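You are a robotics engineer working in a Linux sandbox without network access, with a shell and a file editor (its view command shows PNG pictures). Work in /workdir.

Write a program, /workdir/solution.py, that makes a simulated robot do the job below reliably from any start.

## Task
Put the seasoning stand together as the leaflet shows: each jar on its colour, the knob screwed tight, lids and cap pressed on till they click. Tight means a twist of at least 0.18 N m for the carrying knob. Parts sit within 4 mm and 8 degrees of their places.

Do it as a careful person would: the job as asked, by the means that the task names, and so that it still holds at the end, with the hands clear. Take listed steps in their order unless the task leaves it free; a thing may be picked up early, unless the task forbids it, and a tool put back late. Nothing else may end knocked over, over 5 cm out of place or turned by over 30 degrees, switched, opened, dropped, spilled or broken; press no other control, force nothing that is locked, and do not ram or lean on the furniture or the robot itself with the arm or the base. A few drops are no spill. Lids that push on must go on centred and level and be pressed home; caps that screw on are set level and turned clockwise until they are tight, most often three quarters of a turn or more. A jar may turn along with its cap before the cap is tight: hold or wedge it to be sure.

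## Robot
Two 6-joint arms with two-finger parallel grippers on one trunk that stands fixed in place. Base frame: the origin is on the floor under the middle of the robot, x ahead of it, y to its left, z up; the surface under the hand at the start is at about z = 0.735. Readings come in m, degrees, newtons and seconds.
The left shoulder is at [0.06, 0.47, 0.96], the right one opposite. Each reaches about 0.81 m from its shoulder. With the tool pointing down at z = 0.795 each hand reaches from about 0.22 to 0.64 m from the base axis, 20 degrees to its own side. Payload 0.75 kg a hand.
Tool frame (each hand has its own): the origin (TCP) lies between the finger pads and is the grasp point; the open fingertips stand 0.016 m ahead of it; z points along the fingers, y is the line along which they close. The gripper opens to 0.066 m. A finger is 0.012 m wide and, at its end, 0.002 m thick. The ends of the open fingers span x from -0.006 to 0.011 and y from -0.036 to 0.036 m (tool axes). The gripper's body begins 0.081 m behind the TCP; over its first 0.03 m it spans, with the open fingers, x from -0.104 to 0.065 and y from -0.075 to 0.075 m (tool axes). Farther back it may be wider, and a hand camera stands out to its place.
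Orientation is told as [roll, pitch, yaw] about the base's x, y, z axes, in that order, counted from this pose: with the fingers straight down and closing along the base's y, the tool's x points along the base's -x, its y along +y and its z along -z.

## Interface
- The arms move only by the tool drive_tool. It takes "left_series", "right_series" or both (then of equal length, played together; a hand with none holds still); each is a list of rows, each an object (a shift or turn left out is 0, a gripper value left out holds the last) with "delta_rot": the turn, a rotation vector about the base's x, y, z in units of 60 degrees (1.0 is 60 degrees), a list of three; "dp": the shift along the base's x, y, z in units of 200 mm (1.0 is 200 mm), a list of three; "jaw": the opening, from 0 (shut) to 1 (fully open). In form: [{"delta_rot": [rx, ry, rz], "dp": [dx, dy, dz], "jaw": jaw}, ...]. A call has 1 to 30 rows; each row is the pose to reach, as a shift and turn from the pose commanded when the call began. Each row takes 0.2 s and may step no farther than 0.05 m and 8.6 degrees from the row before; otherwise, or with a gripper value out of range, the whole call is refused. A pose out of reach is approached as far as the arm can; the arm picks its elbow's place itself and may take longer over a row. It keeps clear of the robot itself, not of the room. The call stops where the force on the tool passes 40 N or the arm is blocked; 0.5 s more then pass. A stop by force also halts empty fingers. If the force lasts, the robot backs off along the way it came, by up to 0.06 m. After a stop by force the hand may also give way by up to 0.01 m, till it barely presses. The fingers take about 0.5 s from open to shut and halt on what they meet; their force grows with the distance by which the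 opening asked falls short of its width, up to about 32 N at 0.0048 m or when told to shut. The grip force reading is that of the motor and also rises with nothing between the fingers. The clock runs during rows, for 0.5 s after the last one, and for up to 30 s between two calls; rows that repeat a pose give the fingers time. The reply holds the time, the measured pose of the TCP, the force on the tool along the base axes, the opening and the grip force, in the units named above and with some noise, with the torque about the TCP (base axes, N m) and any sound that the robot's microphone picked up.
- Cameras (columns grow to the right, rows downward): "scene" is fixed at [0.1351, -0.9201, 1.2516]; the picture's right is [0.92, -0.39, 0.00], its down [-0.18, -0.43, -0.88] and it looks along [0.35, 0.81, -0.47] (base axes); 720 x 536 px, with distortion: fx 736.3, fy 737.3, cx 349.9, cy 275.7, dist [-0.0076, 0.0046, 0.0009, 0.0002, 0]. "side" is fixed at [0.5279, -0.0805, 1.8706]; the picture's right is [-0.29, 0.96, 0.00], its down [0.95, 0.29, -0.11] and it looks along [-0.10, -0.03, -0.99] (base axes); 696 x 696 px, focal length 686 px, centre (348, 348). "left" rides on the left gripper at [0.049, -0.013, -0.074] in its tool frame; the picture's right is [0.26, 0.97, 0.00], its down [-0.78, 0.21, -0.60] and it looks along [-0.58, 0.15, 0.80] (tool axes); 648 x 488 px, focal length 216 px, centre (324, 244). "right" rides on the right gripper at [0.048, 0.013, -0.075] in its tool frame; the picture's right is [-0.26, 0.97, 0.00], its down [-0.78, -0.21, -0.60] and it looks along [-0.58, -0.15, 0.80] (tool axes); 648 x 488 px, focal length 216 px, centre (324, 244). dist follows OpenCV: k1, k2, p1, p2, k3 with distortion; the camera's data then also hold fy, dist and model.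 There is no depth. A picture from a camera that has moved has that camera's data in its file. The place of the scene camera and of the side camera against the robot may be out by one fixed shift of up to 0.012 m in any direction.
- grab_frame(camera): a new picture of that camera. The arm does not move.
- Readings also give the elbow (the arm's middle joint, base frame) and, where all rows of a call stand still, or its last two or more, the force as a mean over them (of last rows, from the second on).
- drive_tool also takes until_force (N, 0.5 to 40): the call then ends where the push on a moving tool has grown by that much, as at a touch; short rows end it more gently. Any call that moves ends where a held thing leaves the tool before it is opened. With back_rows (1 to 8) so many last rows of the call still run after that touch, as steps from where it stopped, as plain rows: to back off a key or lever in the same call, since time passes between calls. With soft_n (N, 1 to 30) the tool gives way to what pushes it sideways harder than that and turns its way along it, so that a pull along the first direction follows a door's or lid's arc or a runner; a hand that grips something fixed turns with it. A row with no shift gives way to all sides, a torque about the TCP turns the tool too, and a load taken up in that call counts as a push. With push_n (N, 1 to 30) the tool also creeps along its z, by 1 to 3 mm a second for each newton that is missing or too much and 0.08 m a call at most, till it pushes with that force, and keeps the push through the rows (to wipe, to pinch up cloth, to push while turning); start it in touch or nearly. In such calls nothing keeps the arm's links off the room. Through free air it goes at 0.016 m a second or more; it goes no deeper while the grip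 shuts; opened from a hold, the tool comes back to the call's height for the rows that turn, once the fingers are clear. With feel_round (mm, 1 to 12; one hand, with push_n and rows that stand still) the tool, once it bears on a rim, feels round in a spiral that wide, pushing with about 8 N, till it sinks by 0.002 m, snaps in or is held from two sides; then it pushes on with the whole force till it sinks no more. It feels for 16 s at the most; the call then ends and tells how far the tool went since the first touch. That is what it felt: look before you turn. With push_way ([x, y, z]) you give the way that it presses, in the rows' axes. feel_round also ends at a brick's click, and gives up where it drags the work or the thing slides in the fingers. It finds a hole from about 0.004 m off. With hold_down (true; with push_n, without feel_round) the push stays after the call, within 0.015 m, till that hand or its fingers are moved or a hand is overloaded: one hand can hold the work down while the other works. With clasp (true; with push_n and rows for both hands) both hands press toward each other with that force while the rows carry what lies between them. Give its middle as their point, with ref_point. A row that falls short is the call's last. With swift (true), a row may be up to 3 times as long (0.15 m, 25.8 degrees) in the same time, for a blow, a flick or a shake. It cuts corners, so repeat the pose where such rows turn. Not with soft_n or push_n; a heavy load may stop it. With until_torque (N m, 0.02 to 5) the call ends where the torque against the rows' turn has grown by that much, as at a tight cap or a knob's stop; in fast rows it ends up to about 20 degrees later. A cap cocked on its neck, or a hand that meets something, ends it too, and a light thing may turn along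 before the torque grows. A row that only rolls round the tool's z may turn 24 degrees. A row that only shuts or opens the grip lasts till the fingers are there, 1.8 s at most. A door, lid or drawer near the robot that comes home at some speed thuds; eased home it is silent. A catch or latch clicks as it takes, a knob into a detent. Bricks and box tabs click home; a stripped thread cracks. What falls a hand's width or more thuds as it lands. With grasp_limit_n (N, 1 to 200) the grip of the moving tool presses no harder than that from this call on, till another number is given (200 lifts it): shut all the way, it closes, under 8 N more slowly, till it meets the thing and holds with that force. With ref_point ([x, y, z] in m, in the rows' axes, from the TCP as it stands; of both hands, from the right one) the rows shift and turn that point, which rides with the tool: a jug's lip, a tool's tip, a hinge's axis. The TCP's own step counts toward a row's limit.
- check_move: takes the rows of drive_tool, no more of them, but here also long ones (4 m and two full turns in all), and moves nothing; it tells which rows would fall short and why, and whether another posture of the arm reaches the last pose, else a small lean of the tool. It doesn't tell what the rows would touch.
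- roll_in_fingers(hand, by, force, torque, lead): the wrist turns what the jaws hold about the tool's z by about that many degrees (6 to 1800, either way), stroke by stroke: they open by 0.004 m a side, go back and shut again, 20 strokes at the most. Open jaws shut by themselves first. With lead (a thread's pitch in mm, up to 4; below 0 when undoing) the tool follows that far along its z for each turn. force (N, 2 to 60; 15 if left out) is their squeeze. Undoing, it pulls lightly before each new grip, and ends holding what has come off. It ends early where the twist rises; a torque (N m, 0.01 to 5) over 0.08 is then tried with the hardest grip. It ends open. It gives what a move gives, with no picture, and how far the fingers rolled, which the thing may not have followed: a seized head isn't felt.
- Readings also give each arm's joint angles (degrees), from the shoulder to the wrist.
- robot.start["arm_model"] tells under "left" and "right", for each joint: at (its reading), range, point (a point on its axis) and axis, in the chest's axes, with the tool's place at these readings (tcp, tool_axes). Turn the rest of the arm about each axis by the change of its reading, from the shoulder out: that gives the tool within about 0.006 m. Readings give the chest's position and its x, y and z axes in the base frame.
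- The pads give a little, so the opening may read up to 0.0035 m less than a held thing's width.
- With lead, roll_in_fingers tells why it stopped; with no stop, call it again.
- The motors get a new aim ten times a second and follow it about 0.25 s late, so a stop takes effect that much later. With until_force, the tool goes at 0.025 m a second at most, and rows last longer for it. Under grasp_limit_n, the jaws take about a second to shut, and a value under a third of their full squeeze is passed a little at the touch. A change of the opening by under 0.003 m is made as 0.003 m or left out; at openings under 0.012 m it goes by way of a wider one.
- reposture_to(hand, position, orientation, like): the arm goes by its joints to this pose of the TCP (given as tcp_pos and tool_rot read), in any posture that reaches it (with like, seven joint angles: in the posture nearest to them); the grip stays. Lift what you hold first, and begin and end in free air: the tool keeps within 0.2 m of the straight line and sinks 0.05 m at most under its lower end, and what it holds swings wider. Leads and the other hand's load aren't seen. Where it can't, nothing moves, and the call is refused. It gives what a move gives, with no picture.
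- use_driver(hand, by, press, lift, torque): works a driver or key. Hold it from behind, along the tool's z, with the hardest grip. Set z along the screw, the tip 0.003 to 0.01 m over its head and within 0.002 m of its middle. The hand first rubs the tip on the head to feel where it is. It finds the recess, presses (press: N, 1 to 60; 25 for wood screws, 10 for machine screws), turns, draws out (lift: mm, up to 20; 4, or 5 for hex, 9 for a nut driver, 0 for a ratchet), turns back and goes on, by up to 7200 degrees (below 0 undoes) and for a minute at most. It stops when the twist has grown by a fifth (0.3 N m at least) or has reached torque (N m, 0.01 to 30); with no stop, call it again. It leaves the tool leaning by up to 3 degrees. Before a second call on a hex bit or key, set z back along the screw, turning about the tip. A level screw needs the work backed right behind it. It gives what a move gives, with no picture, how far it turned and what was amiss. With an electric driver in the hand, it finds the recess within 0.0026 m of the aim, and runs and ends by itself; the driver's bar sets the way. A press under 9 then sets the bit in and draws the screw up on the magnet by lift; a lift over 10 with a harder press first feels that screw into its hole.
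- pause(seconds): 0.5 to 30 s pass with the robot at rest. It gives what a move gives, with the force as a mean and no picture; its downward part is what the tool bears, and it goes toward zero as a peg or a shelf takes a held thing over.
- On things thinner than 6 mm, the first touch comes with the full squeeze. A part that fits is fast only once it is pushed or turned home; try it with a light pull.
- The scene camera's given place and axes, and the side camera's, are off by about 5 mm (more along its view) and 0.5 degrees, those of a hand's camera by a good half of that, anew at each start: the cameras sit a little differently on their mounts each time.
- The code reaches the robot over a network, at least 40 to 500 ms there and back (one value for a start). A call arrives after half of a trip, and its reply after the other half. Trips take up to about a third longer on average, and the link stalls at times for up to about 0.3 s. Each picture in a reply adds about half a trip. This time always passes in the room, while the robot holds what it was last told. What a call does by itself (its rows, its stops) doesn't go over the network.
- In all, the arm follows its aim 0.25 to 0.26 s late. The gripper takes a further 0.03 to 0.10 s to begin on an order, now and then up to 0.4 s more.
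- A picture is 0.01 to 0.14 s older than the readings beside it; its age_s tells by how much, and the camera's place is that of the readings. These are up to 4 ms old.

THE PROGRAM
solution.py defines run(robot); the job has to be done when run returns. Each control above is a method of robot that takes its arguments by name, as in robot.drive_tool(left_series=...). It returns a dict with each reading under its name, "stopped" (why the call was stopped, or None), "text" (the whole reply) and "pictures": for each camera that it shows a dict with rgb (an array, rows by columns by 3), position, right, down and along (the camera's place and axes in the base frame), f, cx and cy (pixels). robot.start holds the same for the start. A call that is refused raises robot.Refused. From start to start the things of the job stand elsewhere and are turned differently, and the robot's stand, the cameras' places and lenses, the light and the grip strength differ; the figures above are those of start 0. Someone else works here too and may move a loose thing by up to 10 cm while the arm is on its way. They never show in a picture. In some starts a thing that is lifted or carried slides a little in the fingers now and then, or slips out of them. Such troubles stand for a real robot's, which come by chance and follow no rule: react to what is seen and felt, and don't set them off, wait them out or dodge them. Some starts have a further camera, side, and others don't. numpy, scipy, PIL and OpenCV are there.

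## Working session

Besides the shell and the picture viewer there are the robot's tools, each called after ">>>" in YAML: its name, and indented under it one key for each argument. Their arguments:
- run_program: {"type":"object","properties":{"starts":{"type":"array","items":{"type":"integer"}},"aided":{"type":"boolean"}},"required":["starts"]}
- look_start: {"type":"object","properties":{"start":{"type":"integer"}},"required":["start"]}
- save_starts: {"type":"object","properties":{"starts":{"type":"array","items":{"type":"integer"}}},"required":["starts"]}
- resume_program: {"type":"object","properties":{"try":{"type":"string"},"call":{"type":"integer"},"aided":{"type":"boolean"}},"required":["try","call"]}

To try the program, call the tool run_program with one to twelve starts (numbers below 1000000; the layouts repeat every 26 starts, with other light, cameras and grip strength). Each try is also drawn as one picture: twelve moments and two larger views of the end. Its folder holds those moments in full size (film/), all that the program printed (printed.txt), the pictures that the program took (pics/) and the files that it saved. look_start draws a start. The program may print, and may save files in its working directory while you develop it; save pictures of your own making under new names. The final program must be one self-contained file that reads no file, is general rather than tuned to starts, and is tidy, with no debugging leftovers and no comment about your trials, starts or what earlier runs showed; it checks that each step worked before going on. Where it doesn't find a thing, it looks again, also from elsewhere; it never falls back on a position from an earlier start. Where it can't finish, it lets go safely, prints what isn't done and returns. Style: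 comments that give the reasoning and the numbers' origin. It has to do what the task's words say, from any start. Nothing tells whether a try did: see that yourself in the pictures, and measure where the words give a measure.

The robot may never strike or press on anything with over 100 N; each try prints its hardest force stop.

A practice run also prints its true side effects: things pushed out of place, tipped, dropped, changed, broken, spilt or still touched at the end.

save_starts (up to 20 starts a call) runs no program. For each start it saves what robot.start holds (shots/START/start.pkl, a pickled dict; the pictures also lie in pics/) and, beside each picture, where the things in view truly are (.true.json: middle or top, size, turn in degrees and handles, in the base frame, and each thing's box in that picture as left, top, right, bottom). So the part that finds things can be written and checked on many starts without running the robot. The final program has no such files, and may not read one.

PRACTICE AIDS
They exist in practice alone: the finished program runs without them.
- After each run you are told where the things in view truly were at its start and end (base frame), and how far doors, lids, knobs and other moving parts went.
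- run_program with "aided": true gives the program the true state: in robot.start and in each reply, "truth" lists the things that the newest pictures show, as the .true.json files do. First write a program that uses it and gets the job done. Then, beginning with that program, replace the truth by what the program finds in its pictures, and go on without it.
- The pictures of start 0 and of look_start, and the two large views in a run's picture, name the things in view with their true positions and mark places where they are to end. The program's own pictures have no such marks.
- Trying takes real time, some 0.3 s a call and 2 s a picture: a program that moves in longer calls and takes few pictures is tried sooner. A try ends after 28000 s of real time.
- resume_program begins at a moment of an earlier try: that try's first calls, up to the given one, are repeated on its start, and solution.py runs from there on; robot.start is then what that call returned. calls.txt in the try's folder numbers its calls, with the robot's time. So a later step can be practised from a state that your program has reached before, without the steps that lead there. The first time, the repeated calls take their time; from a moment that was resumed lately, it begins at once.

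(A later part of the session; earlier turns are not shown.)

```bash
cd /workdir && cat src/f_plan.py src/g_grip.py
```

```text
# ---------------------------------------------------------------- keeping clear and choosing grips

FAR = 30 * MM  # clearances are told up to this
OVER_ALL = MAT_TOP + 100 * MM  # higher than any loose part, wherever someone may have put it


def distance_to(kind, pose, points):
    """How far points are from a part."""
    local, found = apply(inverse(pose), points), np.full(len(points), 1.0)
    for shape, (low, high) in zip(kind.solid, kind.boxes):
        near = np.flatnonzero(((local > low - 2 * FAR) & (local < high + 2 * FAR)).all(1))
        if len(near):
            found[near] = np.minimum(found[near], shape.distance(local[near]))
    return found


def clearance(world, poses, balls, skip=()):
    """For each of a stack of poses, how far the balls that ride with it stay from the table and the parts."""
    points = apply(poses, balls[:, :3])
    flat = points.reshape(-1, 3)
    found = flat[:, 2] - TABLE_TOP
    low, high = flat.min(0) - 2 * FAR, flat.max(0) + 2 * FAR
    for thing in world.known():
        middle = thing.middle
        if thing not in skip and np.linalg.norm(middle - middle.clip(low, high)) < thing.kind.reach:
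            found = np.minimum(found, distance_to(thing.kind, thing.pose, flat))
    return np.minimum((found.reshape(points.shape[:-1]) - balls[:, 3]).min(-1), FAR)


def load_balls(thing, place):
    points = apply(place, thing.kind.skin)
    return np.c_[points, np.zeros(len(points))]


def timed(side, corners, pace=30 * MM):
    """Rows along straight stretches between postures, starting and ending gently."""
    fine = np.vstack([np.linspace(a, b, 25)[:-1] for a, b in zip(corners, corners[1:])] + [corners[-1]])
    poses = forward(side, fine)
    turns = Rotation.from_matrix(poses[1:, :3, :3] @ np.swapaxes(poses[:-1, :3, :3], 1, 2)).magnitude()
    # A row may turn by 8.6 degrees; 6.5 leaves room for the lead that friction takes.
    steps = np.maximum(np.linalg.norm(np.diff(poses[:, :3, 3], axis=0), axis=1) / pace, turns / (6.5 * DEG))
    run = np.r_[0, np.cumsum(steps + 1e-9)]
    count = int(np.ceil(run[-1] + 1.2))
    speeds = np.minimum(np.minimum(np.arange(count), np.arange(count)[::-1]) * 0.6 + 0.4, 1)
    marks = np.cumsum(speeds) / speeds.sum() * run[-1]
    return np.array([np.interp(marks, run, joint) for joint in fine.T]).T


def raised(arm, q, height):
    """A posture swung up about the shoulder till the tool is at that height; it never runs out of reach."""
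    q = q.copy()
    for _ in range(3):
        position = arm.true_pose(q)[:3, 3]
        swung = max(height - position[2], 0) / np.linalg.norm((position - SHOULDERS[arm.side])[:2])
        q[1] -= swung
        q[4] = min(q[4] + swung * np.cos(q[3]), HIGHEST[4])
    return q


def route(world, arm, goal):
    """The corners of the lowest way to a posture that keeps the hand and its load clear of everything."""
    balls = hand_balls(max(arm.width, arm.opening))
    if arm.held:
        balls = np.vstack([balls, load_balls(arm.held, arm.held.place)])
    ends = arm.true_pose(np.array([arm.q, goal]))
    tight, options, lowest = clearance(world, ends, balls, [arm.held]), [], ends[:, 2, 3].min()
    if np.linalg.norm(ends[0, :2, 3] - ends[1, :2, 3]) > 60 * MM:
        lowest = max(lowest, OVER_ALL + (ends[:, None, 2, 3] - apply(ends, balls[:, :3])[..., 2] + balls[:, 3]).max())
    for rise in np.array([0, 15, 40, 70, 100, 140, 180]) * MM:
        corners = [arm.q, *(raised(arm, q, lowest + rise) for q in (arm.q, goal)), goal]
        path = timed(arm.side, corners, 12 * MM)
        poses = arm.true_pose(path)
        # The arm trails its aim by up to 15 mm on the way; near the ends it is slow and may come nearer.
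        wanted = np.minimum(20 * MM, (tight + 0.25 * np.linalg.norm(poses[:, None, :3, 3] - ends[:, :3, 3], axis=2)).min(1))
        short = (wanted - np.minimum(clearance(world, poses, balls, [arm.held]), off_trunk(arm.side, path) + 5 * MM)).max()
        if short < 1.5 * MM:
            return corners
        options.append((short, rise, corners))
    return min(options, key=lambda option: option[:2])[2]


def travel(world, arm, pose):
    """Go to a true pose through free air."""
    return arm.follow(timed(arm.side, route(world, arm, arm.joints_for(pose))))


def glide(arm, *corners, pace=8 * MM, **options):
    """Go through true poses in straight lines."""
    poses = [arm.true_pose()]
    for corner in corners:
        start, step = poses[-1], difference(corner, poses[-1])
        count = int(max(np.linalg.norm(step[:3]) / pace, np.linalg.norm(step[3:]) / (4 * DEG))) + 1
        poses += [nudge(step * k / count, start[:3, 3]) @ start for k in range(1, count + 1)]
    return arm.follow(arm.joints_for(np.array(poses[1:])), **options)


def miss_at(arm, pose, point):
    """How a point of the tool frame, and the tool's axes, are off from where a true pose would have them."""
    now = arm.true_pose()
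    return np.r_[apply(pose, point) - apply(now, point), difference(pose, now)[3:]]


def inch(arm, pose, point, within, pace=6 * MM, **options):
    """One small move that brings a point of the tool frame to its place, as near as friction lets it.

    The three big joints move in jumps, so they stay put where the wrist can make up for them.
    """
    scale, now = np.r_[np.ones(3) * within, [1.0 * DEG] * 3], arm.true_pose()
    miss = miss_at(arm, pose, point) / scale
    rates = carry(now[:3, 3], apply(now, point)) @ jacobian(arm.side, arm.q) / scale[:, None]
    choices = []
    for used in itertools.product((0, 1), repeat=3):
        free = np.r_[used, 1, 1, 1]
        step = np.linalg.lstsq(rates * free, miss, rcond=1e-6)[0] * free
        if (np.abs(step) >= LEAST_STEP * free)[:3].all():
            choices.append((((miss - rates @ step) ** 2).sum() + ((rates * LANDING * free) ** 2).sum(), used, step))
    step = min(choices)[2]
    step = step * min(1, 10 * DEG / (np.abs(step).max() + 1e-9))  # the rates hold for small steps only
    if leeway(arm.q + step) < min(leeway(arm.q), -4 * DEG):
        return "out of reach"
    count = int(max(np.linalg.norm(miss[:3] * scale[:3]) / pace, np.abs(step).max() / (3 * DEG))) + 1
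    return arm.follow([arm.q + step * k / count for k in range(1, count + 1)], **options)


def settle(arm, pose, point=GRIP_POINT, within=1.2 * MM, tries=6, **options):
    """Creep up on a pose till a point of the tool frame is within so much (x, y, z) of its place."""
    for left in range(tries, -1, -1):
        miss = miss_at(arm, pose, point)
        if (np.abs(miss[:3]) < within).all() and np.linalg.norm(miss[3:]) < 1.6 * DEG:
            return True
        if not left or inch(arm, pose, point, within, **options):
            return False


# ---------------------------------------------------------------- choosing grips
# Neither arm reaches everything, and parts may lie on their side. So a part may have to be set down
# on the way, and taken again differently or by the other hand.

# The tool's pose in the part's frame, the width between the fingers, and what speaks against it.
Grip = namedtuple("Grip", "pose width cost")
HOVER = 10 * MM
NO_WAY = 100  # the cost of what can't be done; it grows on with how much is missing


class Mouth(namedtuple("Mouth", "on point play")):
    """An opening on a thing that a part's foot has to find, and the play round the foot in it (mm)."""

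    @property
    def place(self):
        return apply(self.on.pose, np.array(self.point) * MM)


class Spot:
    """A pose on another thing, the mouths that a part's foot passes on its way there, and how far it may fall."""

    def __init__(self, on, offset, mouths=(), fall=0.0):
        self.on, self.offset, self.mouths, self.fall = on, offset, mouths, fall

    @property
    def seat(self):
        return self.on.pose @ self.offset

    @property
    def pose(self):
        return shift(0, 0, self.fall) @ self.seat

    @property
    def lift(self):
        """How far the part has to rise to be free."""
        return max([mouth.place[2] - self.pose[2, 3] for mouth in self.mouths] + [15 * MM]) + HOVER

    @property
    def snaps(self):
        return self.on.kind in (JAR, POT)

    def distance(self, thing):
        return np.linalg.norm(thing.pose[:3, 3] - self.seat[:3, 3])

    def holds(self, thing):
        """Whether a part is fast here, or sits here with a little to spare of the 4 mm and 8 degrees allowed."""
        if thing.fast or self.snaps:
            return thing.fast
        axes = (0, 2) if thing.kind in (PLATE, SPOON) else (2,)  # a round part may be spun any way
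        return self.distance(thing) < 3.8 * MM and all(angle_between(thing.pose[:3, k], self.seat[:3, k]) < 6.5 * DEG for k in axes)


def stand_off(tools, share=1.0):
    """The way from a grip to where the hand is free: half of it back along the fingers, half straight up."""
    return shift(0, 0, max(share - 0.5, 0) * 50 * MM) @ tools @ shift(0, 0, -min(share, 0.5) * 46 * MM)


def grips_of(kind, places, pitches=(*range(-70, -40, 4), *range(-35, 36, 7), *range(42, 71, 4))):
    """Grips at (point, bearing of the pitch, width, cost), at each pitch at which the hand clears the part."""
    found = []
    for point, bearing, width, cost in places:
        for pitch in pitches:
            pose = pointing(np.array(point) * MM, bearing * DEG, pitch * DEG) @ shift(*-GRIP_POINT)
            balls = hand_balls((width + 6) * MM)
            if all((distance_to(kind, np.eye(4), apply(stand_off(pose, share), balls[:, :3])) - balls[:, 3]).min() > 0.5 * MM
                   for share in (0, 0.75)):
                # A camera that looks down a tall part's axis sees neither its foot nor how it leans.
                aside = np.linalg.norm(apply(pose, [49 * MM, 0, -74 * MM])[:2]) / MM
                blind = kind.height / (20 * MM) * np.exp(-(aside / (width / 2 + 8)) ** 6)
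                found.append(Grip(pose, width * MM, cost + blind + (pitch / 90) ** 2))
    return found


def on_axis(*places):
    return [((0, 0, height), 0, width, cost) for height, width, cost in places]


ACROSS = (-114, -102, -90, -78, 78, 90, 102, 114)  # pitches that can't stand a lying part up, but can lay it elsewhere
GRIPS = {
    SPACER: grips_of(SPACER, on_axis((19, 22, 0))) + grips_of(SPACER, on_axis((15, 22, 0)), ACROSS),
    KNOB: grips_of(KNOB, on_axis((79, 33.6, 0), (50, 15.6, 0.2)), range(-110, 111, 10)),
    JAR: grips_of(JAR, on_axis((58, 50, 0), (42, 50, 0.1), (65, 50, 0.3))) + grips_of(JAR, on_axis((33, 50, 0)), ACROSS),
    LID: grips_of(LID, on_axis((19.5, 14.2, 0))),
    POT: grips_of(POT, on_axis((55, 25.5, 0), (61, 25.5, 0.3), (66, 23, 1.5))) + grips_of(POT, on_axis((35, 25.5, 0)), ACROSS),
    CAP: grips_of(CAP, on_axis((12.5, 30, 0))) + grips_of(CAP, on_axis((9, 30, 0)), ACROSS),
    # A spoon is taken under its bowl, which passes edge-on between the fingers, or a little askew. If it has fallen, its
    # bowl lies flat; then it is taken farther from the bowl, and above its axis so that the fingertips clear the table.
    SPOON: grips_of(SPOON, [((0, 0, 63), bearing + skew, 12, abs(skew) / 30) for bearing in (90, 270)
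                            for skew in (-15, 0, 15)], range(-27, 55, 9))
    + [grip for bearing, way in ((0, 1), (180, -1))
       for grip in grips_of(SPOON, [((-4.5, 0, z), bearing, 12, 2) for z in (40, 55)], way * np.arange(38, 63, 6))],
    # The plate is taken between a jar's hole and its end: from that far out it can be turned finely on the stud.
    # If it has fallen flat on the mat, only the very fingertips can take it.
    PLATE: grips_of(PLATE, [((x, y, z), bearing, 42.5, cost) for x in (-35, 35) for y in (-103.7, 103.7)
                            for bearing in (0, 180) for z, cost in ((4, 0), (8, 5))], range(-45, 46, 5)),
}


def spins_of(kind, count=24):
    """The ways in which a part can be spun about its axis and be the same."""
    return frame(rot_z(np.arange(1 if kind in (PLATE, SPOON) else count) * 2 * np.pi / count))


def squared(kind, pose):
    """A round part's pose, spun about its axis so that one of its grips closes level."""
    if kind in (PLATE, SPOON):
        return pose
    axis = pose[:3, 2]
    across = unit(np.cross(axis, UP if abs(axis[2]) < 0.995 else [1, 0, 0]))
    return frame(np.array([np.cross(across, axis), across, axis]).T, pose[:3, 3])


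def posture_costs(arm, tools, lift):
    """What speaks against the arm taking each pose, lifting from it and backing off."""
    q = arm.joints_for(np.stack([tools, shift(0, 0, lift) @ tools, stand_off(tools, 0.5)]))
    room = np.minimum(leeway(q).min(0), (off_trunk(arm.side, q[0]) - 15 * MM) * DEG / (3 * MM))
    bend = (q[..., 2] - CRANK).min(0).clip(DEG)
    tilt = np.arccos(-tools[..., 2, 2].clip(-1, 1))
    # A nearly straight elbow or wrist magnifies the motors' tremor.
    cost = ((tilt / (60 * DEG)) ** 2 + (22 * DEG / bend) ** 2 + (9 * DEG / q[..., 4].min(0).clip(DEG)) ** 2
            + 0.3 * (q[0, ..., 5] / (90 * DEG)) ** 2 + 0.3 * (q[0, ..., 3] / (45 * DEG)) ** 2
            + 1.5 * np.exp(-room.clip(0) / (4 * DEG)))
    return np.where(room > 0, cost, NO_WAY - 10 * room / DEG)


def crowding(world, thing, tools, width, spot):
    """What the neighbours have against each tool pose, and the opening that suits it best."""
    stations = np.stack([stand_off(tools, share) for share in (0, 0.25, 0.5, 1)], 1)
    lifted = frame(pos=np.outer([0.4, 1], [0, 0, spot.lift])) @ tools[:, None]
    loaded = clearance(world, lifted, hand_balls(width), [thing]).min(1)
    costs, openings = [], np.minimum(width + np.array([16, 9]) * MM, FULLY_OPEN)
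    for opening, narrow in zip(openings, (0, 0.25)):
        room = np.minimum(clearance(world, stations, hand_balls(opening), [thing]).min(1), loaded)
        costs.append(np.where(room > 1 * MM, narrow + (4.5 * MM / room.clip(1 * MM)) ** 2, NO_WAY - 10 * room / MM))
    return np.min(costs, 0), openings[np.argmin(costs, 0)]


def best_hold(world, thing, arm, grip, spot, spins=24):
    """The cost of a grip at a spot, with the tool's pose in the part's frame and the opening."""
    poses = spins_of(thing.kind, spins) @ grip.pose
    costs = posture_costs(arm, spot.pose @ poses, spot.lift)
    order, best = np.argsort(costs), (np.inf, poses[0], FULLY_OPEN)
    for batch in np.split(order, [3, 9, 24]):
        if len(batch) and costs[batch[0]] < best[0] - 0.2:
            more, openings = crowding(world, thing, spot.pose @ poses[batch], grip.width, spot)
            k = np.argmin(costs[batch] + more)
            best = min(best, (costs[batch[k]] + more[k], poses[batch[k]], openings[k]), key=lambda hold: hold[0])
    return best


def plan_move(world, thing, goal, barred=(), limit=0.8 * NO_WAY):
    """The cheapest chain of up to three moves to the goal, at a cost within the limit; grips that have failed are dearer.

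    Gives the first move (arm, grip, opening, where to) and the chain's cost. The neighbours are costly to
    check, so that is done only for the chain that seems best, till the best is one that has been checked.
    """
    choices = [(arm, grip) for arm in world.arms for grip in GRIPS[thing.kind]]
    tools = spins_of(thing.kind) @ np.array([grip.pose for grip in GRIPS[thing.kind]])[:, None]
    own = np.array([grip.cost + 1.5 + 3 * barred.count((arm, id(grip))) for arm, grip in choices])
    spots, holds = [Spot(thing, inverse(thing.pose) @ squared(thing.kind, thing.pose), thing.mouths), goal], {}
    costs = np.zeros((0, len(choices)))
    for lap in range(2):
        costs = np.vstack([costs] + [np.concatenate([posture_costs(arm, spot.pose @ tools, spot.lift).min(1)
                                                     for arm in world.arms]) for spot in spots[len(costs):]])
        while True:
            edges = (costs[:, None] + costs[None] + own).min(2)
            np.fill_diagonal(edges, 0)
            chains = edges[0][:, None] + edges + edges[:, 1]
            a, b = np.unravel_index(chains.argmin(), chains.shape)
            chain = list(dict.fromkeys([0, a, b, 1]))
            moves = [(i, j, np.argmin(costs[i] + costs[j] + own)) for i, j in zip(chain, chain[1:])]
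            unchecked = [(k, g) for i, j, g in moves for k in (i, j) if (k, g) not in holds]
            if not unchecked or chains[a, b] > limit:
                break
            for k, g in unchecked:
                holds[k, g] = best_hold(world, thing, *choices[g], spots[k])
                costs[k, g] = holds[k, g][0]
        if chains[a, b] < 4.5 or lap:
            break
        spots += stop_overs(world, thing, thing.pose[2, 2] < 0.5)
    if chains[a, b] > limit:
        return Move(*[None] * 5, 2 * NO_WAY)
    (_, j, g), (arm, grip) = moves[0], choices[moves[0][2]]
    return Move(arm, grip, inverse(thing.pose) @ spots[0].pose @ holds[0, g][1], holds[0, g][2], spots[j], chains[a, b])


Move = namedtuple("Move", "arm grip tool opening to cost")


def stand_hole(world, at, plays, spin=np.eye(4)):
    """A place in the stand: through the plate, into the base."""
    return Spot(world.base, shift(*np.r_[at, FLOOR] * MM) @ spin,
                (Mouth(world.plate, (*at, 5), plays[0]), Mouth(world.base, (*at, BASE_TOP), plays[1])), 3 * MM)


def spoon_hole(world, jar, spin=np.eye(4)):
    return stand_hole(world, SPOON_HOLES[jar], (1.6, 0.7), spin)


def collar(world, at, spin=np.eye(4)):
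    return Spot(world.bench, shift(*np.r_[at, 0] * MM) @ spin, (Mouth(world.bench, (*at, 15.5), 1.0),), 3 * MM)


def spoon_rests(world, thing):
    """A spoon can't stand by itself. On its way it stays in an empty collar, or in a near hole of the stand."""
    spots = [collar(world, at, spin) for at in COLLARS for spin in spins_of(POT)]
    if world.plate in world.stand:
        spots += [spoon_hole(world, jar, frame(rot_z(angle * DEG))) for jar in ("sugar jar", "chilli jar") for angle in (-20, 0, 20)]
    taken = np.array([other.pose[:2, 3] for other in world.known() if other is not thing])
    return [spot for spot in spots if np.linalg.norm(taken - spot.pose[:2, 3], axis=1).min() > 20 * MM]


def parking_spots(world, thing, rots):
    """Free places on the bare table between the robot and the mat, for a part turned in any of these ways."""
    found, others = [], [other for other in world.known() if other is not thing]
    for x, y, rot in itertools.product((0.29, 0.335), np.arange(-0.24, 0.25, 0.06), rots):
        points = apply(frame(rot), thing.kind.skin - thing.kind.middle)
        pose = frame(rot, [x, y, TABLE_TOP - points[:, 2].min()]) @ shift(*-thing.kind.middle)
        if min(distance_to(other.kind, other.pose, apply(pose, thing.kind.skin)).min() for other in others) > 20 * MM:
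            found.append(Spot(world.bench, inverse(world.bench.pose) @ squared(thing.kind, pose)))
    return found


def stop_overs(world, thing, lying):
    """Where a part can be set down on its way: upright, or, if it may lie, also on its side and turned any way."""
    if thing is world.plate:
        return [Spot(world.bench, shift(*np.array(RAILS) * MM))]
    spots = spoon_rests(world, thing) if thing.kind is SPOON else parking_spots(world, thing, [np.eye(3)])
    if lying:
        spots += parking_spots(world, thing, rot_z(np.arange(0, 360, 45) * DEG) @ rot_y(np.pi / 2))
    return spots
```

```bash
cd /workdir && cat src/k_job.py
```

```text
# ---------------------------------------------------------------- the job

Step = namedtuple("Step", "text parts goal")  # any one of the parts would do


def leaflet(world):
    """The steps in the leaflet's order. The hands lean in from the robot's side, so far places are filled first."""
    def named(name):
        return [thing for thing in world.things if thing.name.startswith(name)]

    def on_stud(height, play, fall):
        return Spot(world.base, shift(0, 0, height * MM), (Mouth(world.base, (0, 0, STUD_TOP), play),), fall * MM)

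    def on_top(name, height, rim, play):
        return Spot(*named(name), shift(0, 0, height * MM), (Mouth(*named(name), (0, 0, rim), play),), 1 * MM)

    jars = ("peanut jar", "pickle jar", "chilli jar", "sugar jar")
    return [Step("spacer on the stud", named("spacer"), on_stud(BASE_TOP, 0.5, 2)),
            Step("guard plate on the spacer", named("plate"), on_stud(PLATE_FOOT, 0.5, 0)),
            Step("knob screwed tight", named("knob"), on_stud(60, 0.5, 0)),  # the thread takes at this height
            *[Step(f"{jar} on its colour", named(jar), stand_hole(world, WELLS[jar], (1.5, 0.7))) for jar in jars],
            *[Step(f"lid on the {jar}", named("lid"), on_top(jar, 62, 70, 1.5)) for jar in jars],
            *[Step(f"spoon beside the {jar}", named("spoon"), spoon_hole(world, jar))
              for jar in ("pickle jar", "sugar jar", "peanut jar", "chilli jar")],
            Step("toothpick pot in its hole", named("pot"), stand_hole(world, POT_HOLE, (1.8, 1.0))),
            Step("cap on the pot", named("cap"), on_top("pot", 62.5, 70.5, 0.6))]


@contextmanager
def supposing(places):
    """For thinking ahead: the parts are at these places for a while (None: out of the way)."""
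    real = {thing: thing.place for thing in places}
    try:
        for thing, place in places.items():
            thing.place = place
        yield
    finally:
        for thing, place in real.items():
            thing.place = place


def loose_parts(world):
    return [thing for thing in world.known()[3:] if thing not in world.stand and thing.kind is not SPOON]


def shut_in(world, steps):
    """The parts behind the stand that it would make much harder to take by the time that their turn comes.

    The pot counts among them in any case: it topples easily, and lying there it would be out of reach.
    """
    def ease(thing):
        with supposing({thing: behind[thing]}):
            spot = Spot(thing, inverse(thing.pose) @ squared(thing.kind, thing.pose))
            return min(best_hold(world, thing, arm, grip, spot)[0] for arm in world.arms for grip in GRIPS[thing.kind])

    local = {thing: apply(inverse(world.base.pose), thing.middle) for thing in loose_parts(world)}
    behind, later = {thing: thing.place for thing, (x, y, _) in local.items() if x > 40 * MM and abs(y) < 250 * MM}, {}
    with supposing(dict.fromkeys(world.things[2:])):
        now = {thing: ease(thing) for thing in behind}
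        for _, parts, goal in steps:
            later.update({thing: ease(thing) for thing in parts if thing in behind and thing not in later})
            next(part for part in parts if part.place is None).place = goal.seat
    return [thing for thing in behind if later[thing] > now[thing] + 1.5 or thing.kind is POT]


def in_the_way(world, thing, goal, cost):
    """A loose neighbour of a part or its goal without which the move would be far easier, or None."""
    def distance(other):
        return min(np.linalg.norm(other.middle - thing.middle), goal.distance(other))

    for other in sorted((other for other in loose_parts(world) if other is not thing), key=distance)[:5]:
        with supposing({other: None}):
            if plan_move(world, thing, goal).cost < min(cost, NO_WAY) - 8:
                return other
    return None


def set_aside(world, thing, shifts=2):
    """Move a part to a free place in front, toward the hand that reaches the stand better.

    It should leave room round the other parts: 80 mm, and 170 mm for those that lie, as a hand comes at them aslant.
    """
    def cost(spot):
        near = sum(max((0.17 if other.pose[2, 2] < 0.5 else 0.08) - np.linalg.norm((other.middle - spot.pose[:3, 3])[:2]), 0)
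                   for other in loose_parts(world) if other is not thing)
        return abs(spot.pose[1, 3] - np.copysign(0.16, world.base.pose[1, 3])) + near * thing.kind.height / (10 * MM)

    spots = parking_spots(world, thing, [np.eye(3)])
    if spots:
        bring(world, [thing], min(spots, key=cost), shifts)


def release(arm):
    """Open a hand where it is."""
    arm.held.holder, arm.held.place, arm.held = None, arm.held.pose, None
    arm.drive.weigh(0)
    arm.grip(arm.held_opening)
    back_off(arm)


def empty_hands(world):
    """Put down what a hand still holds, on the free place that it reaches best."""
    for arm in world.arms:
        thing = arm.held
        if thing and arm.width > arm.held_width / 2:
            glide(arm, shift(0, 0, np.clip(MAT_TOP + 85 * MM - thing.pose[2, 3], 0, 60 * MM)) @ arm.true_pose(), touching=True)
            carries = [Carry(world, thing, spot) for spot in stop_overs(world, thing, thing.kind is not LID)]
            min(carries, key=lambda carry: carry.cost + 20 * (carry.spot.pose[2, 2] < 0.5)).set_down()
        elif thing:
            release(arm)


def recover(world, trouble, goal):
    """Free the hands and find what has been lost, so that the step can be planned anew."""
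    lost = set()
    for _ in range(4):
        print(f"Setback: {trouble}")
        lost |= set(trouble.lost)
        try:
            empty_hands(world)
            for thing in sorted(lost, key=world.things.index):
                if thing is world.base:
                    find_stand(world)
                else:
                    find_again(world, thing, [goal] if goal else [])
                lost.remove(thing)
            return
        except Missed as more:
            trouble = more
    raise trouble


def bring(world, parts, goal, shifts=2):
    """Get one of the parts to a spot, whatever goes wrong on the way. Gives the part, or None.

    Up to so many neighbours may be shifted to make room.
    """
    barred, searched = [], False
    for _ in range(12):
        move, known = None, [part for part in parts if part.place is not None]
        there = [part for part in known if goal.distance(part) < 25 * MM]
        if there and goal.holds(there[0]):
            return there[0]
        # With nothing else left, a move that falls short by a degree or two of a joint's range is worth trying.
        moves = {part: plan_move(world, part, goal, barred, (1.3 if searched else 0.8) * NO_WAY) for part in there or known}
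        thing = min(moves, key=lambda part: moves[part].cost, default=None)
        other = thing and shifts and moves[thing].cost > 14 and in_the_way(world, thing, goal, moves[thing].cost)
        try:
            if other:
                shifts -= 1
                set_aside(world, other, shifts)
            elif thing and moves[thing].arm:
                move = moves[thing]
                take(world, thing, move)
                carry = Carry(world, thing, move.to)
                if carry.cost > 1.2 * NO_WAY:
                    raise Missed(f"the {thing.name} can't be set down there as it is held")
                carry.set_down()
                if move.to is goal and not goal.mouths:
                    return thing
            elif not searched:
                searched = True
                raise Missed(f"no {parts[0].name} is known within reach", *parts)
            else:
                break
        except Missed as trouble:
            barred += [(move.arm, id(move.grip))] if move else []
            recover(world, trouble, goal)
    return None


def tighten(world, knob):
    for _ in range(4):
        try:
            screw(world, knob)
        except Missed as trouble:
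            recover(world, trouble, None)
        if knob.fast or knob.place is None:
            break
    return knob.fast


def assemble(world, steps, done):
    """Work through the steps, noting each part that is in place, till all are done or one can't be."""
    for thing in shut_in(world, steps) if not done else ():
        if thing.place is not None and thing.middle[0] > world.base.pose[0, 3]:
            set_aside(world, thing)
    for _, parts, goal in steps[len(done):]:
        thing = bring(world, [part for part in parts if part not in done], goal)
        if not thing or thing.kind is KNOB and not tighten(world, thing):
            return
        if thing.kind in (JAR, POT):  # it stands flat in its hole, which tells more than its faint outline does
            world.put(thing, goal.seat, spread([0.5 * MM, 0.5 * MM, 0.1 * MM], 0.1 * DEG), goal.on)
        done.append(thing)


def withdraw(world):
    """Leave nothing in the hands and take them away from the work."""
    for last in (False, False, True):
        try:
            for arm in world.arms:
                if arm.held and last:  # no place would take it: lower it till it rests on something, so it doesn't fall
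                    glide(arm, shift(0, 0, TABLE_TOP - apply(arm.held.pose, arm.held.kind.skin)[:, 2].min()) @ arm.true_pose(),
                          until_force=15)
                    release(arm)
            empty_hands(world)
            for arm in world.arms:
                rest(world, arm)
            return
        except (Missed, ValueError, world.robot.Refused) as trouble:
            print(f"Setback: {trouble}")


def run(robot):
    world, done = World(robot), []
    lay_out(world)
    steps = leaflet(world)
    try:
        survey(world)
        assemble(world, steps, done)
    except Exception as trouble:  # whatever it is, the hands must not be left in the work
        print(f"Giving up: {trouble}")
    withdraw(world)
    left = [step.text for step, thing in itertools.zip_longest(steps, done) if not (thing and step.goal.holds(thing))]
    print(f"Not done: {'; '.join(left)}" if left else "The stand is put together.")
```

```bash
cd /workdir && cat src/h_hand.py src/i_screw.py
```

```text
# ---------------------------------------------------------------- taking and setting down

class Missed(Exception):
    """Something didn't go as planned; the parts that it names have to be looked for again."""

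    def __init__(self, why, *lost):
        super().__init__(why)
        self.lost = lost


def feel_load(arm):
    if arm.held and arm.width < max(arm.held_width - 7 * MM, arm.held_width / 2):
        raise Missed(f"the {arm.held.name} slipped out of the fingers", arm.held)


def free_move(world, arm, pose):
    stopped = travel(world, arm, pose)
    feel_load(arm)
    if stopped and "reach" not in stopped:
        raise Missed(f"the {arm.side} hand met something on its way")


def rest(world, arm):
    """Out of the other hand's way, high over the arm's own end of the table."""
    pose = pointing([0.27, world.bench.pose[1, 3] + np.sign(SHOULDERS[arm.side][1]) * 0.38, 0.99], 0, 0)
    if np.linalg.norm(difference(pose, arm.true_pose())[:3]) > 30 * MM:
        free_move(world, arm, pose)


def check(world, arm, *things):
    """Look at parts, which have to be about where they are expected as far as they are in sight."""
    feel_load(arm)
    view = world.look(arm, *things)
    lost = [thing for thing in things if view.fits[thing].share < 0.5 and view.fits[thing].count >= 12]
    if lost:
        raise Missed(f"the {lost[0].name} isn't seen where it was", *lost)
    return view


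def mind_neighbours(world, view, point):
    """Before the hand goes down among loose parts, see that they still stand where they stood."""
    moved = []
    for other in world.known()[3:]:
        if not (other in world.stand or other.holder or other in view.fits) and np.linalg.norm(other.middle - point) < 0.14:
            world.loosen(other, 1 * MM)
            found = world.measure(view, other)
            if found.count > 25 and found.share < 0.35 and other.alarms < 2:
                other.alarms += 1
                moved.append(other)
    if moved:
        raise Missed(f"the {moved[0].name} has been moved", *moved)


def back_off(arm):
    glide(arm, *(stand_off(arm.true_pose(), share) for share in (0.5, 1)))


def take(world, thing, move):
    """Come up to a part along the fingers, looking on the way, grip it and lift it free."""
    arm = move.arm

    def tool(share=0.0):
        return stand_off(thing.pose @ move.tool, share)

    rest(world, world.other(arm))
    arm.opening = move.opening
    free_move(world, arm, tool(1))
    world.loosen(thing, 0.5 * MM)
    mind_neighbours(world, check(world, arm, thing), thing.middle)
    for share in (0.5, 0):
        glide(arm, tool(share))
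        check(world, arm, thing)
    settle(arm, tool())
    if np.linalg.norm(miss_at(arm, tool(), GRIP_POINT)[:3]) > 4.5 * MM:
        back_off(arm)
        raise Missed(f"the {arm.side} hand doesn't get round the {thing.name}")
    lift = Spot(thing, np.eye(4), thing.mouths).lift
    arm.grip(0)
    if abs(arm.width - move.grip.width) > 6 * MM:
        arm.grip(move.opening)
        back_off(arm)
        raise Missed(f"the fingers didn't close on the {thing.name} as they should", thing)
    # The fingers have pushed the part to their middle.
    pose = arm.true_pose()
    aside = apply(inverse(pose) @ tool(), GRIP_POINT)[1]
    world.hand_over(thing, frame(pos=-aside * pose[:3, 1]) @ thing.pose, arm)
    world.doubt(thing, spread(0.8 * MM, 1 * DEG))
    if thing in world.stand:
        world.stand.remove(thing)
    if any(mouth.on in world.stand for mouth in thing.mouths):
        world.jostle(1 * MM)
    arm.held, arm.held_width, arm.held_opening = thing, arm.width, move.opening
    arm.drive.weigh(0.6)
    glide(arm, shift(0, 0, lift) @ pose)
    world.loosen(thing, 1 * MM)
    check(world, arm, thing)
    thing.mouths = ()


class Carry:
    """A part in a hand on its way to a spot."""

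    def __init__(self, world, thing, spot):
        self.world, self.thing, self.arm, self.spot = world, thing, thing.holder, spot
        grip = Grip(inverse(thing.place), self.arm.held_width + 1 * MM, 0)
        self.cost, hold, self.opening = best_hold(world, thing, self.arm, grip, spot, 72)
        self.spin = hold @ thing.place

    def tool(self, foot):
        """The tool's pose that has the part square to its spot, with its foot at a point."""
        return frame((self.spot.pose @ self.spin)[:3, :3], foot) @ inverse(self.thing.place)

    def look(self, shaken=0.15 * MM):
        world, arm, on = self.world, self.arm, self.spot.on
        world.loosen(self.thing, shaken)
        if on in world.stand:
            world.jostle(shaken / 2)
        view = check(world, arm, *[world.base][:on in world.stand], self.thing)
        if on.kind is POT:  # it has more play in its hole than the cap has on it
            world.measure(view, on, bold=False)
        if leeway(arm.joints_for(self.tool(self.spot.pose[:3, 3]))) < -5 * DEG:
            raise Missed(f"the {self.thing.name} doesn't reach its place as it is held now")
        return view

    def move(self, foot, within, **options):
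        inch(self.arm, self.tool(foot), self.thing.place[:3, 3], np.array([within, within, 1.5 * MM]), **options)
        feel_load(self.arm)

    def approach(self):
        free_move(self.world, self.arm, self.tool(self.spot.pose[:3, 3] + self.spot.lift * UP))
        mind_neighbours(self.world, self.look(1 * MM), self.spot.pose[:3, 3])

    def sink(self, foot):
        """Go down to a point in short steps, which can't press hard if something is in the way. Gives whether it got near."""
        while (left := self.thing.pose[2, 3] - foot[2]) > 6 * MM:
            step = min(left, 18 * MM)
            glide(self.arm, self.tool(foot + (left - step) * UP), pace=6 * MM, touching=True)
            feel_load(self.arm)
            if self.thing.pose[2, 3] - foot[2] > left - step / 3:
                return left < 10 * MM
        return True

    def hover(self, mouth, aside):
        """Hold the foot just over a mouth, as nearly centred as the play calls for."""
        within = max(0.6, 0.55 * mouth.play) * MM
        for _ in range(3):
            settle(self.arm, self.tool(mouth.place + aside + 3 * MM * UP), self.thing.place[:3, 3],
                   np.array([within, within, 1.4 * MM]), tries=3)
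            self.look()
            if np.linalg.norm((self.thing.pose[:3, 3] - mouth.place - aside)[:2]) < within + 0.3 * MM:
                return

    def circle(self, place, radius):
        """Bear down lightly and circle round a place, so that the foot drops in if it stands on a rim.

        The shoulder has the most friction. It keeps its aim, and so the push, while the other joints do the circling.
        """
        arm, foot = self.arm, self.thing.place[:3, 3]
        q = arm.joints_for(self.tool(np.r_[place[:2], self.thing.pose[2, 3]]))
        tool, scale = forward(arm.side, q), np.repeat([0.3 * MM, 2 * DEG], 3)
        rates = carry(tool[:3, 3], apply(tool, foot)) @ jacobian(arm.side, q) * [1, 0, 1, 1, 1, 1]
        ring = np.outer([0.5] + [1] * 9 + [0], [radius, radius]) * rot_z(np.arange(11) * 45 * DEG)[:, :2, 0]
        sway = ring @ (np.linalg.pinv(rates / scale[:, None]) / scale)[:, :2].T
        arm.follow([q, q, *(q + arm.yielding(q, foot, -4.5 * UP) + sway)], touching=True)
        feel_load(arm)

    def enter(self, mouth):
        """Bring the foot into a mouth. The arm is too coarse to be sure of that, so it pecks and circles till it is in.

        The plate is held too far from its hole to bear being pushed; it is only pecked with.
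        """
        def depth():
            return mouth.place[2] - self.thing.pose[2, 3]

        arm, first, radii = self.arm, mouth.place, () if self.thing.kind is PLATE else (1.5 * MM, 3 * MM, 4.5 * MM)
        for attempt in range(6 if radii else 14):
            aside = 0.1 * MM * attempt * rot_z(2.4 * attempt)[0]  # an ever wider spiral
            if np.linalg.norm(mouth.place - first) > 10 * MM or not self.sink(mouth.place + 5 * MM * UP):
                break
            self.hover(mouth, aside)
            for deep in (4 * MM, 6.5 * MM):
                self.move(mouth.place + aside - deep * UP, 0.5 * MM, pace=2.5 * MM, touching=True)
                if not 0.5 * MM < depth() < 4 * MM:
                    break
            if radii and depth() < 4 * MM:
                for radius in radii:
                    self.circle(mouth.place + aside, radius)
                    if depth() > 4 * MM:
                        break
                arm.push(arm.q, GRIP_POINT, 0 * UP, rows=2)
            self.look(0.7 * MM)
            if depth() > 3 * MM:
                return
            glide(arm, shift(0, 0, depth() + 3.5 * MM) @ arm.true_pose(), touching=True)
        raise Missed(f"the {self.thing.name} doesn't go in")

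    def lower(self):
        self.sink(self.spot.pose[:3, 3])
        if self.thing.pose[2, 3] - self.spot.pose[2, 3] > 1 * MM:
            glide(self.arm, self.tool(self.spot.pose[:3, 3]), pace=6 * MM, touching=True)
        feel_load(self.arm)

    def press(self):
        """Push straight down, ever harder, till it clicks. Gives whether it did."""
        arm, foot = self.arm, self.thing.place[:3, 3]
        q, clicks, start = arm.q, arm.clicks, self.thing.pose[:2, 3]
        for force in range(6, 35, 4):  # such fits take 5 to 25 N
            stopped = arm.push(q, foot, -force * UP)
            if stopped or arm.clicks > clicks or np.linalg.norm(self.thing.pose[:2, 3] - start) > 4 * MM:
                break
        arm.push(q, foot, 0 * UP)
        return arm.clicks > clicks

    def let_go(self):
        world, arm, thing, spot = self.world, self.arm, self.thing, self.spot
        pose = spot.seat @ self.spin
        if not spot.mouths:
            pose[:2, 3] = thing.pose[:2, 3]
        arm.grip(self.opening)
        arm.drive.weigh(0)
        world.put(thing, pose, spread(0.8 * MM, 0.5 * DEG if thing is world.plate else np.array([1.2, 1.2, 6]) * DEG), spot.on)
        arm.held, thing.mouths = None, spot.mouths
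        if spot.on in world.stand:
            world.stand.append(thing)
            world.jostle(0.5 * MM)
        back_off(arm)
        check(world, arm, *[world.base][:thing in world.stand], *[thing][:not thing.fast])

    def set_down(self):
        """Take the part to its spot and leave it there; one that goes on a jar or the pot is pressed home."""
        clicks = self.arm.clicks
        self.approach()
        for mouth in self.spot.mouths:
            self.enter(mouth)
        self.lower()
        if self.spot.snaps:
            for _ in range(3):
                if self.arm.clicks > clicks or self.press():
                    break
                self.look(1 * MM)
                self.move(self.spot.pose[:3, 3], 0.5 * MM, touching=True)
            self.thing.fast = self.arm.clicks > clicks
        self.let_go()


# ---------------------------------------------------------------- screwing the knob

LEAD = 1 * MM  # an M6 thread
TWIST = 0.25  # N m: safely over the 0.18 that is asked
PRESS = 12  # N: about three times the stand's weight, well within what the fingers hold


class Wrench:
    """A hand that turns the knob stroke by stroke. It can't reach there upright, so it swings round the stud."""
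    OPENING = 47 * MM

    def __init__(self, world, knob):
        self.world, self.knob = world, knob
        self.home = world.base.pose[:2, 3]
        spins, options = np.arange(-180, 180, 10) * DEG, []
        for arm, grip in itertools.product(world.arms, GRIPS[KNOB]):
            if grip.width > 30 * MM and abs(grip.pose[2, 2]) > 0.7:
                tools = shift(*self.home, MAT_TOP + PLATE_TOP * MM) @ frame(rot_z(spins)) @ grip.pose
                costs = posture_costs(arm, tools, 5 * MM)
                for first, count in itertools.product(range(len(spins)), range(5, 17)):
                    worst = np.take(costs, range(first, first + count), mode="wrap").max()
                    options.append((worst + 16 / count, spins[first], (count - 1) * 10 * DEG, arm, grip))
        _, self.low, span, self.arm, self.grip = min(options, key=lambda option: option[0])
        self.high = self.low + span

    def tool(self, angle):
        return frame(rot_z(angle), [*self.world.base.pose[:2, 3], self.knob.pose[2, 3]]) @ self.grip.pose

    def arc(self, start, end, step):
        angles = np.linspace(start, end, int(abs(end - start) / step) + 2)[1:]
        return self.arm.joints_for(np.array([self.tool(angle) for angle in angles]))

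    def turn(self):
        """Turn clockwise till the stroke ends or the twist rises. Gives why the robot stopped, or None.

        The base lies loose. So the hand presses it onto the mat meanwhile, and leans toward where it lay at first.
        """
        arm = self.arm
        force = np.r_[np.clip((self.home - self.world.base.pose[:2, 3]) / (2 * MM), -6, 6), -PRESS]
        path = self.arc(self.high, self.low, (3 if self.gap() < 2 * MM else 6) * DEG)
        arm.push(arm.q, GRIP_POINT, force, rows=2)
        stopped = arm.follow([q + arm.yielding(q, GRIP_POINT, force) for q in path], touching=True, until_torque=TWIST)
        if not stopped:
            arm.push(arm.q, GRIP_POINT, 0 * force, rows=2)
        return stopped

    def gap(self):
        """How far the knob has yet to go down to the plate."""
        return self.knob.pose[2, 3] - MAT_TOP - PLATE_TOP * MM

    def angle(self):
        spin, middle = (self.arm.true_pose() @ inverse(self.grip.pose))[:3, :3], (self.low + self.high) / 2
        return middle + wrap(np.arctan2(spin[1, 0], spin[0, 0]) - middle)

    def stroke(self):
        """Grip, turn clockwise, let go and look. Gives whether the twist rose."""
        world, arm, knob = self.world, self.arm, self.knob
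        if self.angle() < self.high - 5 * DEG:
            arm.follow(self.arc(self.angle(), self.high, 6 * DEG))
        settle(arm, self.tool(self.high), tries=3)
        arm.grip(0)
        stopped = self.turn()
        sunk = LEAD * (self.high - self.angle()) / (2 * np.pi)
        arm.grip(self.OPENING)
        knob.place = shift(0, 0, -sunk) @ knob.place
        world.doubt(knob, spread(0.15 * MM, 0.1 * DEG))
        world.doubt(world.plate, spread(0.1 * MM, [0, 0, 0.2 * DEG]))
        world.jostle(2 * MM if stopped else 1 * MM, 4 * DEG if stopped else 0.6 * DEG)
        check(world, arm, world.base, knob)
        return bool(stopped) and "torque" in stopped


def screw(world, knob):
    """Turn the knob down till the twist rises at the very start of a stroke, just as it did in the one before."""
    wrench, was_tight = Wrench(world, knob), False
    arm = wrench.arm
    rest(world, world.other(arm))
    arm.opening = wrench.OPENING
    free_move(world, arm, stand_off(wrench.tool(wrench.high)))
    check(world, arm, knob)
    glide(arm, *(stand_off(wrench.tool(wrench.high), share) for share in (0.5, 0)))
    try:
        for _ in range(int(10 * 2 * np.pi / (wrench.high - wrench.low))):  # six turns should do
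            tight = wrench.stroke()
            if tight and was_tight and wrench.high - wrench.angle() < 25 * DEG:
                knob.fast = wrench.gap() < 2 * MM  # higher up, it would only be jammed
                break
            was_tight = tight
    finally:
        back_off(arm)
```

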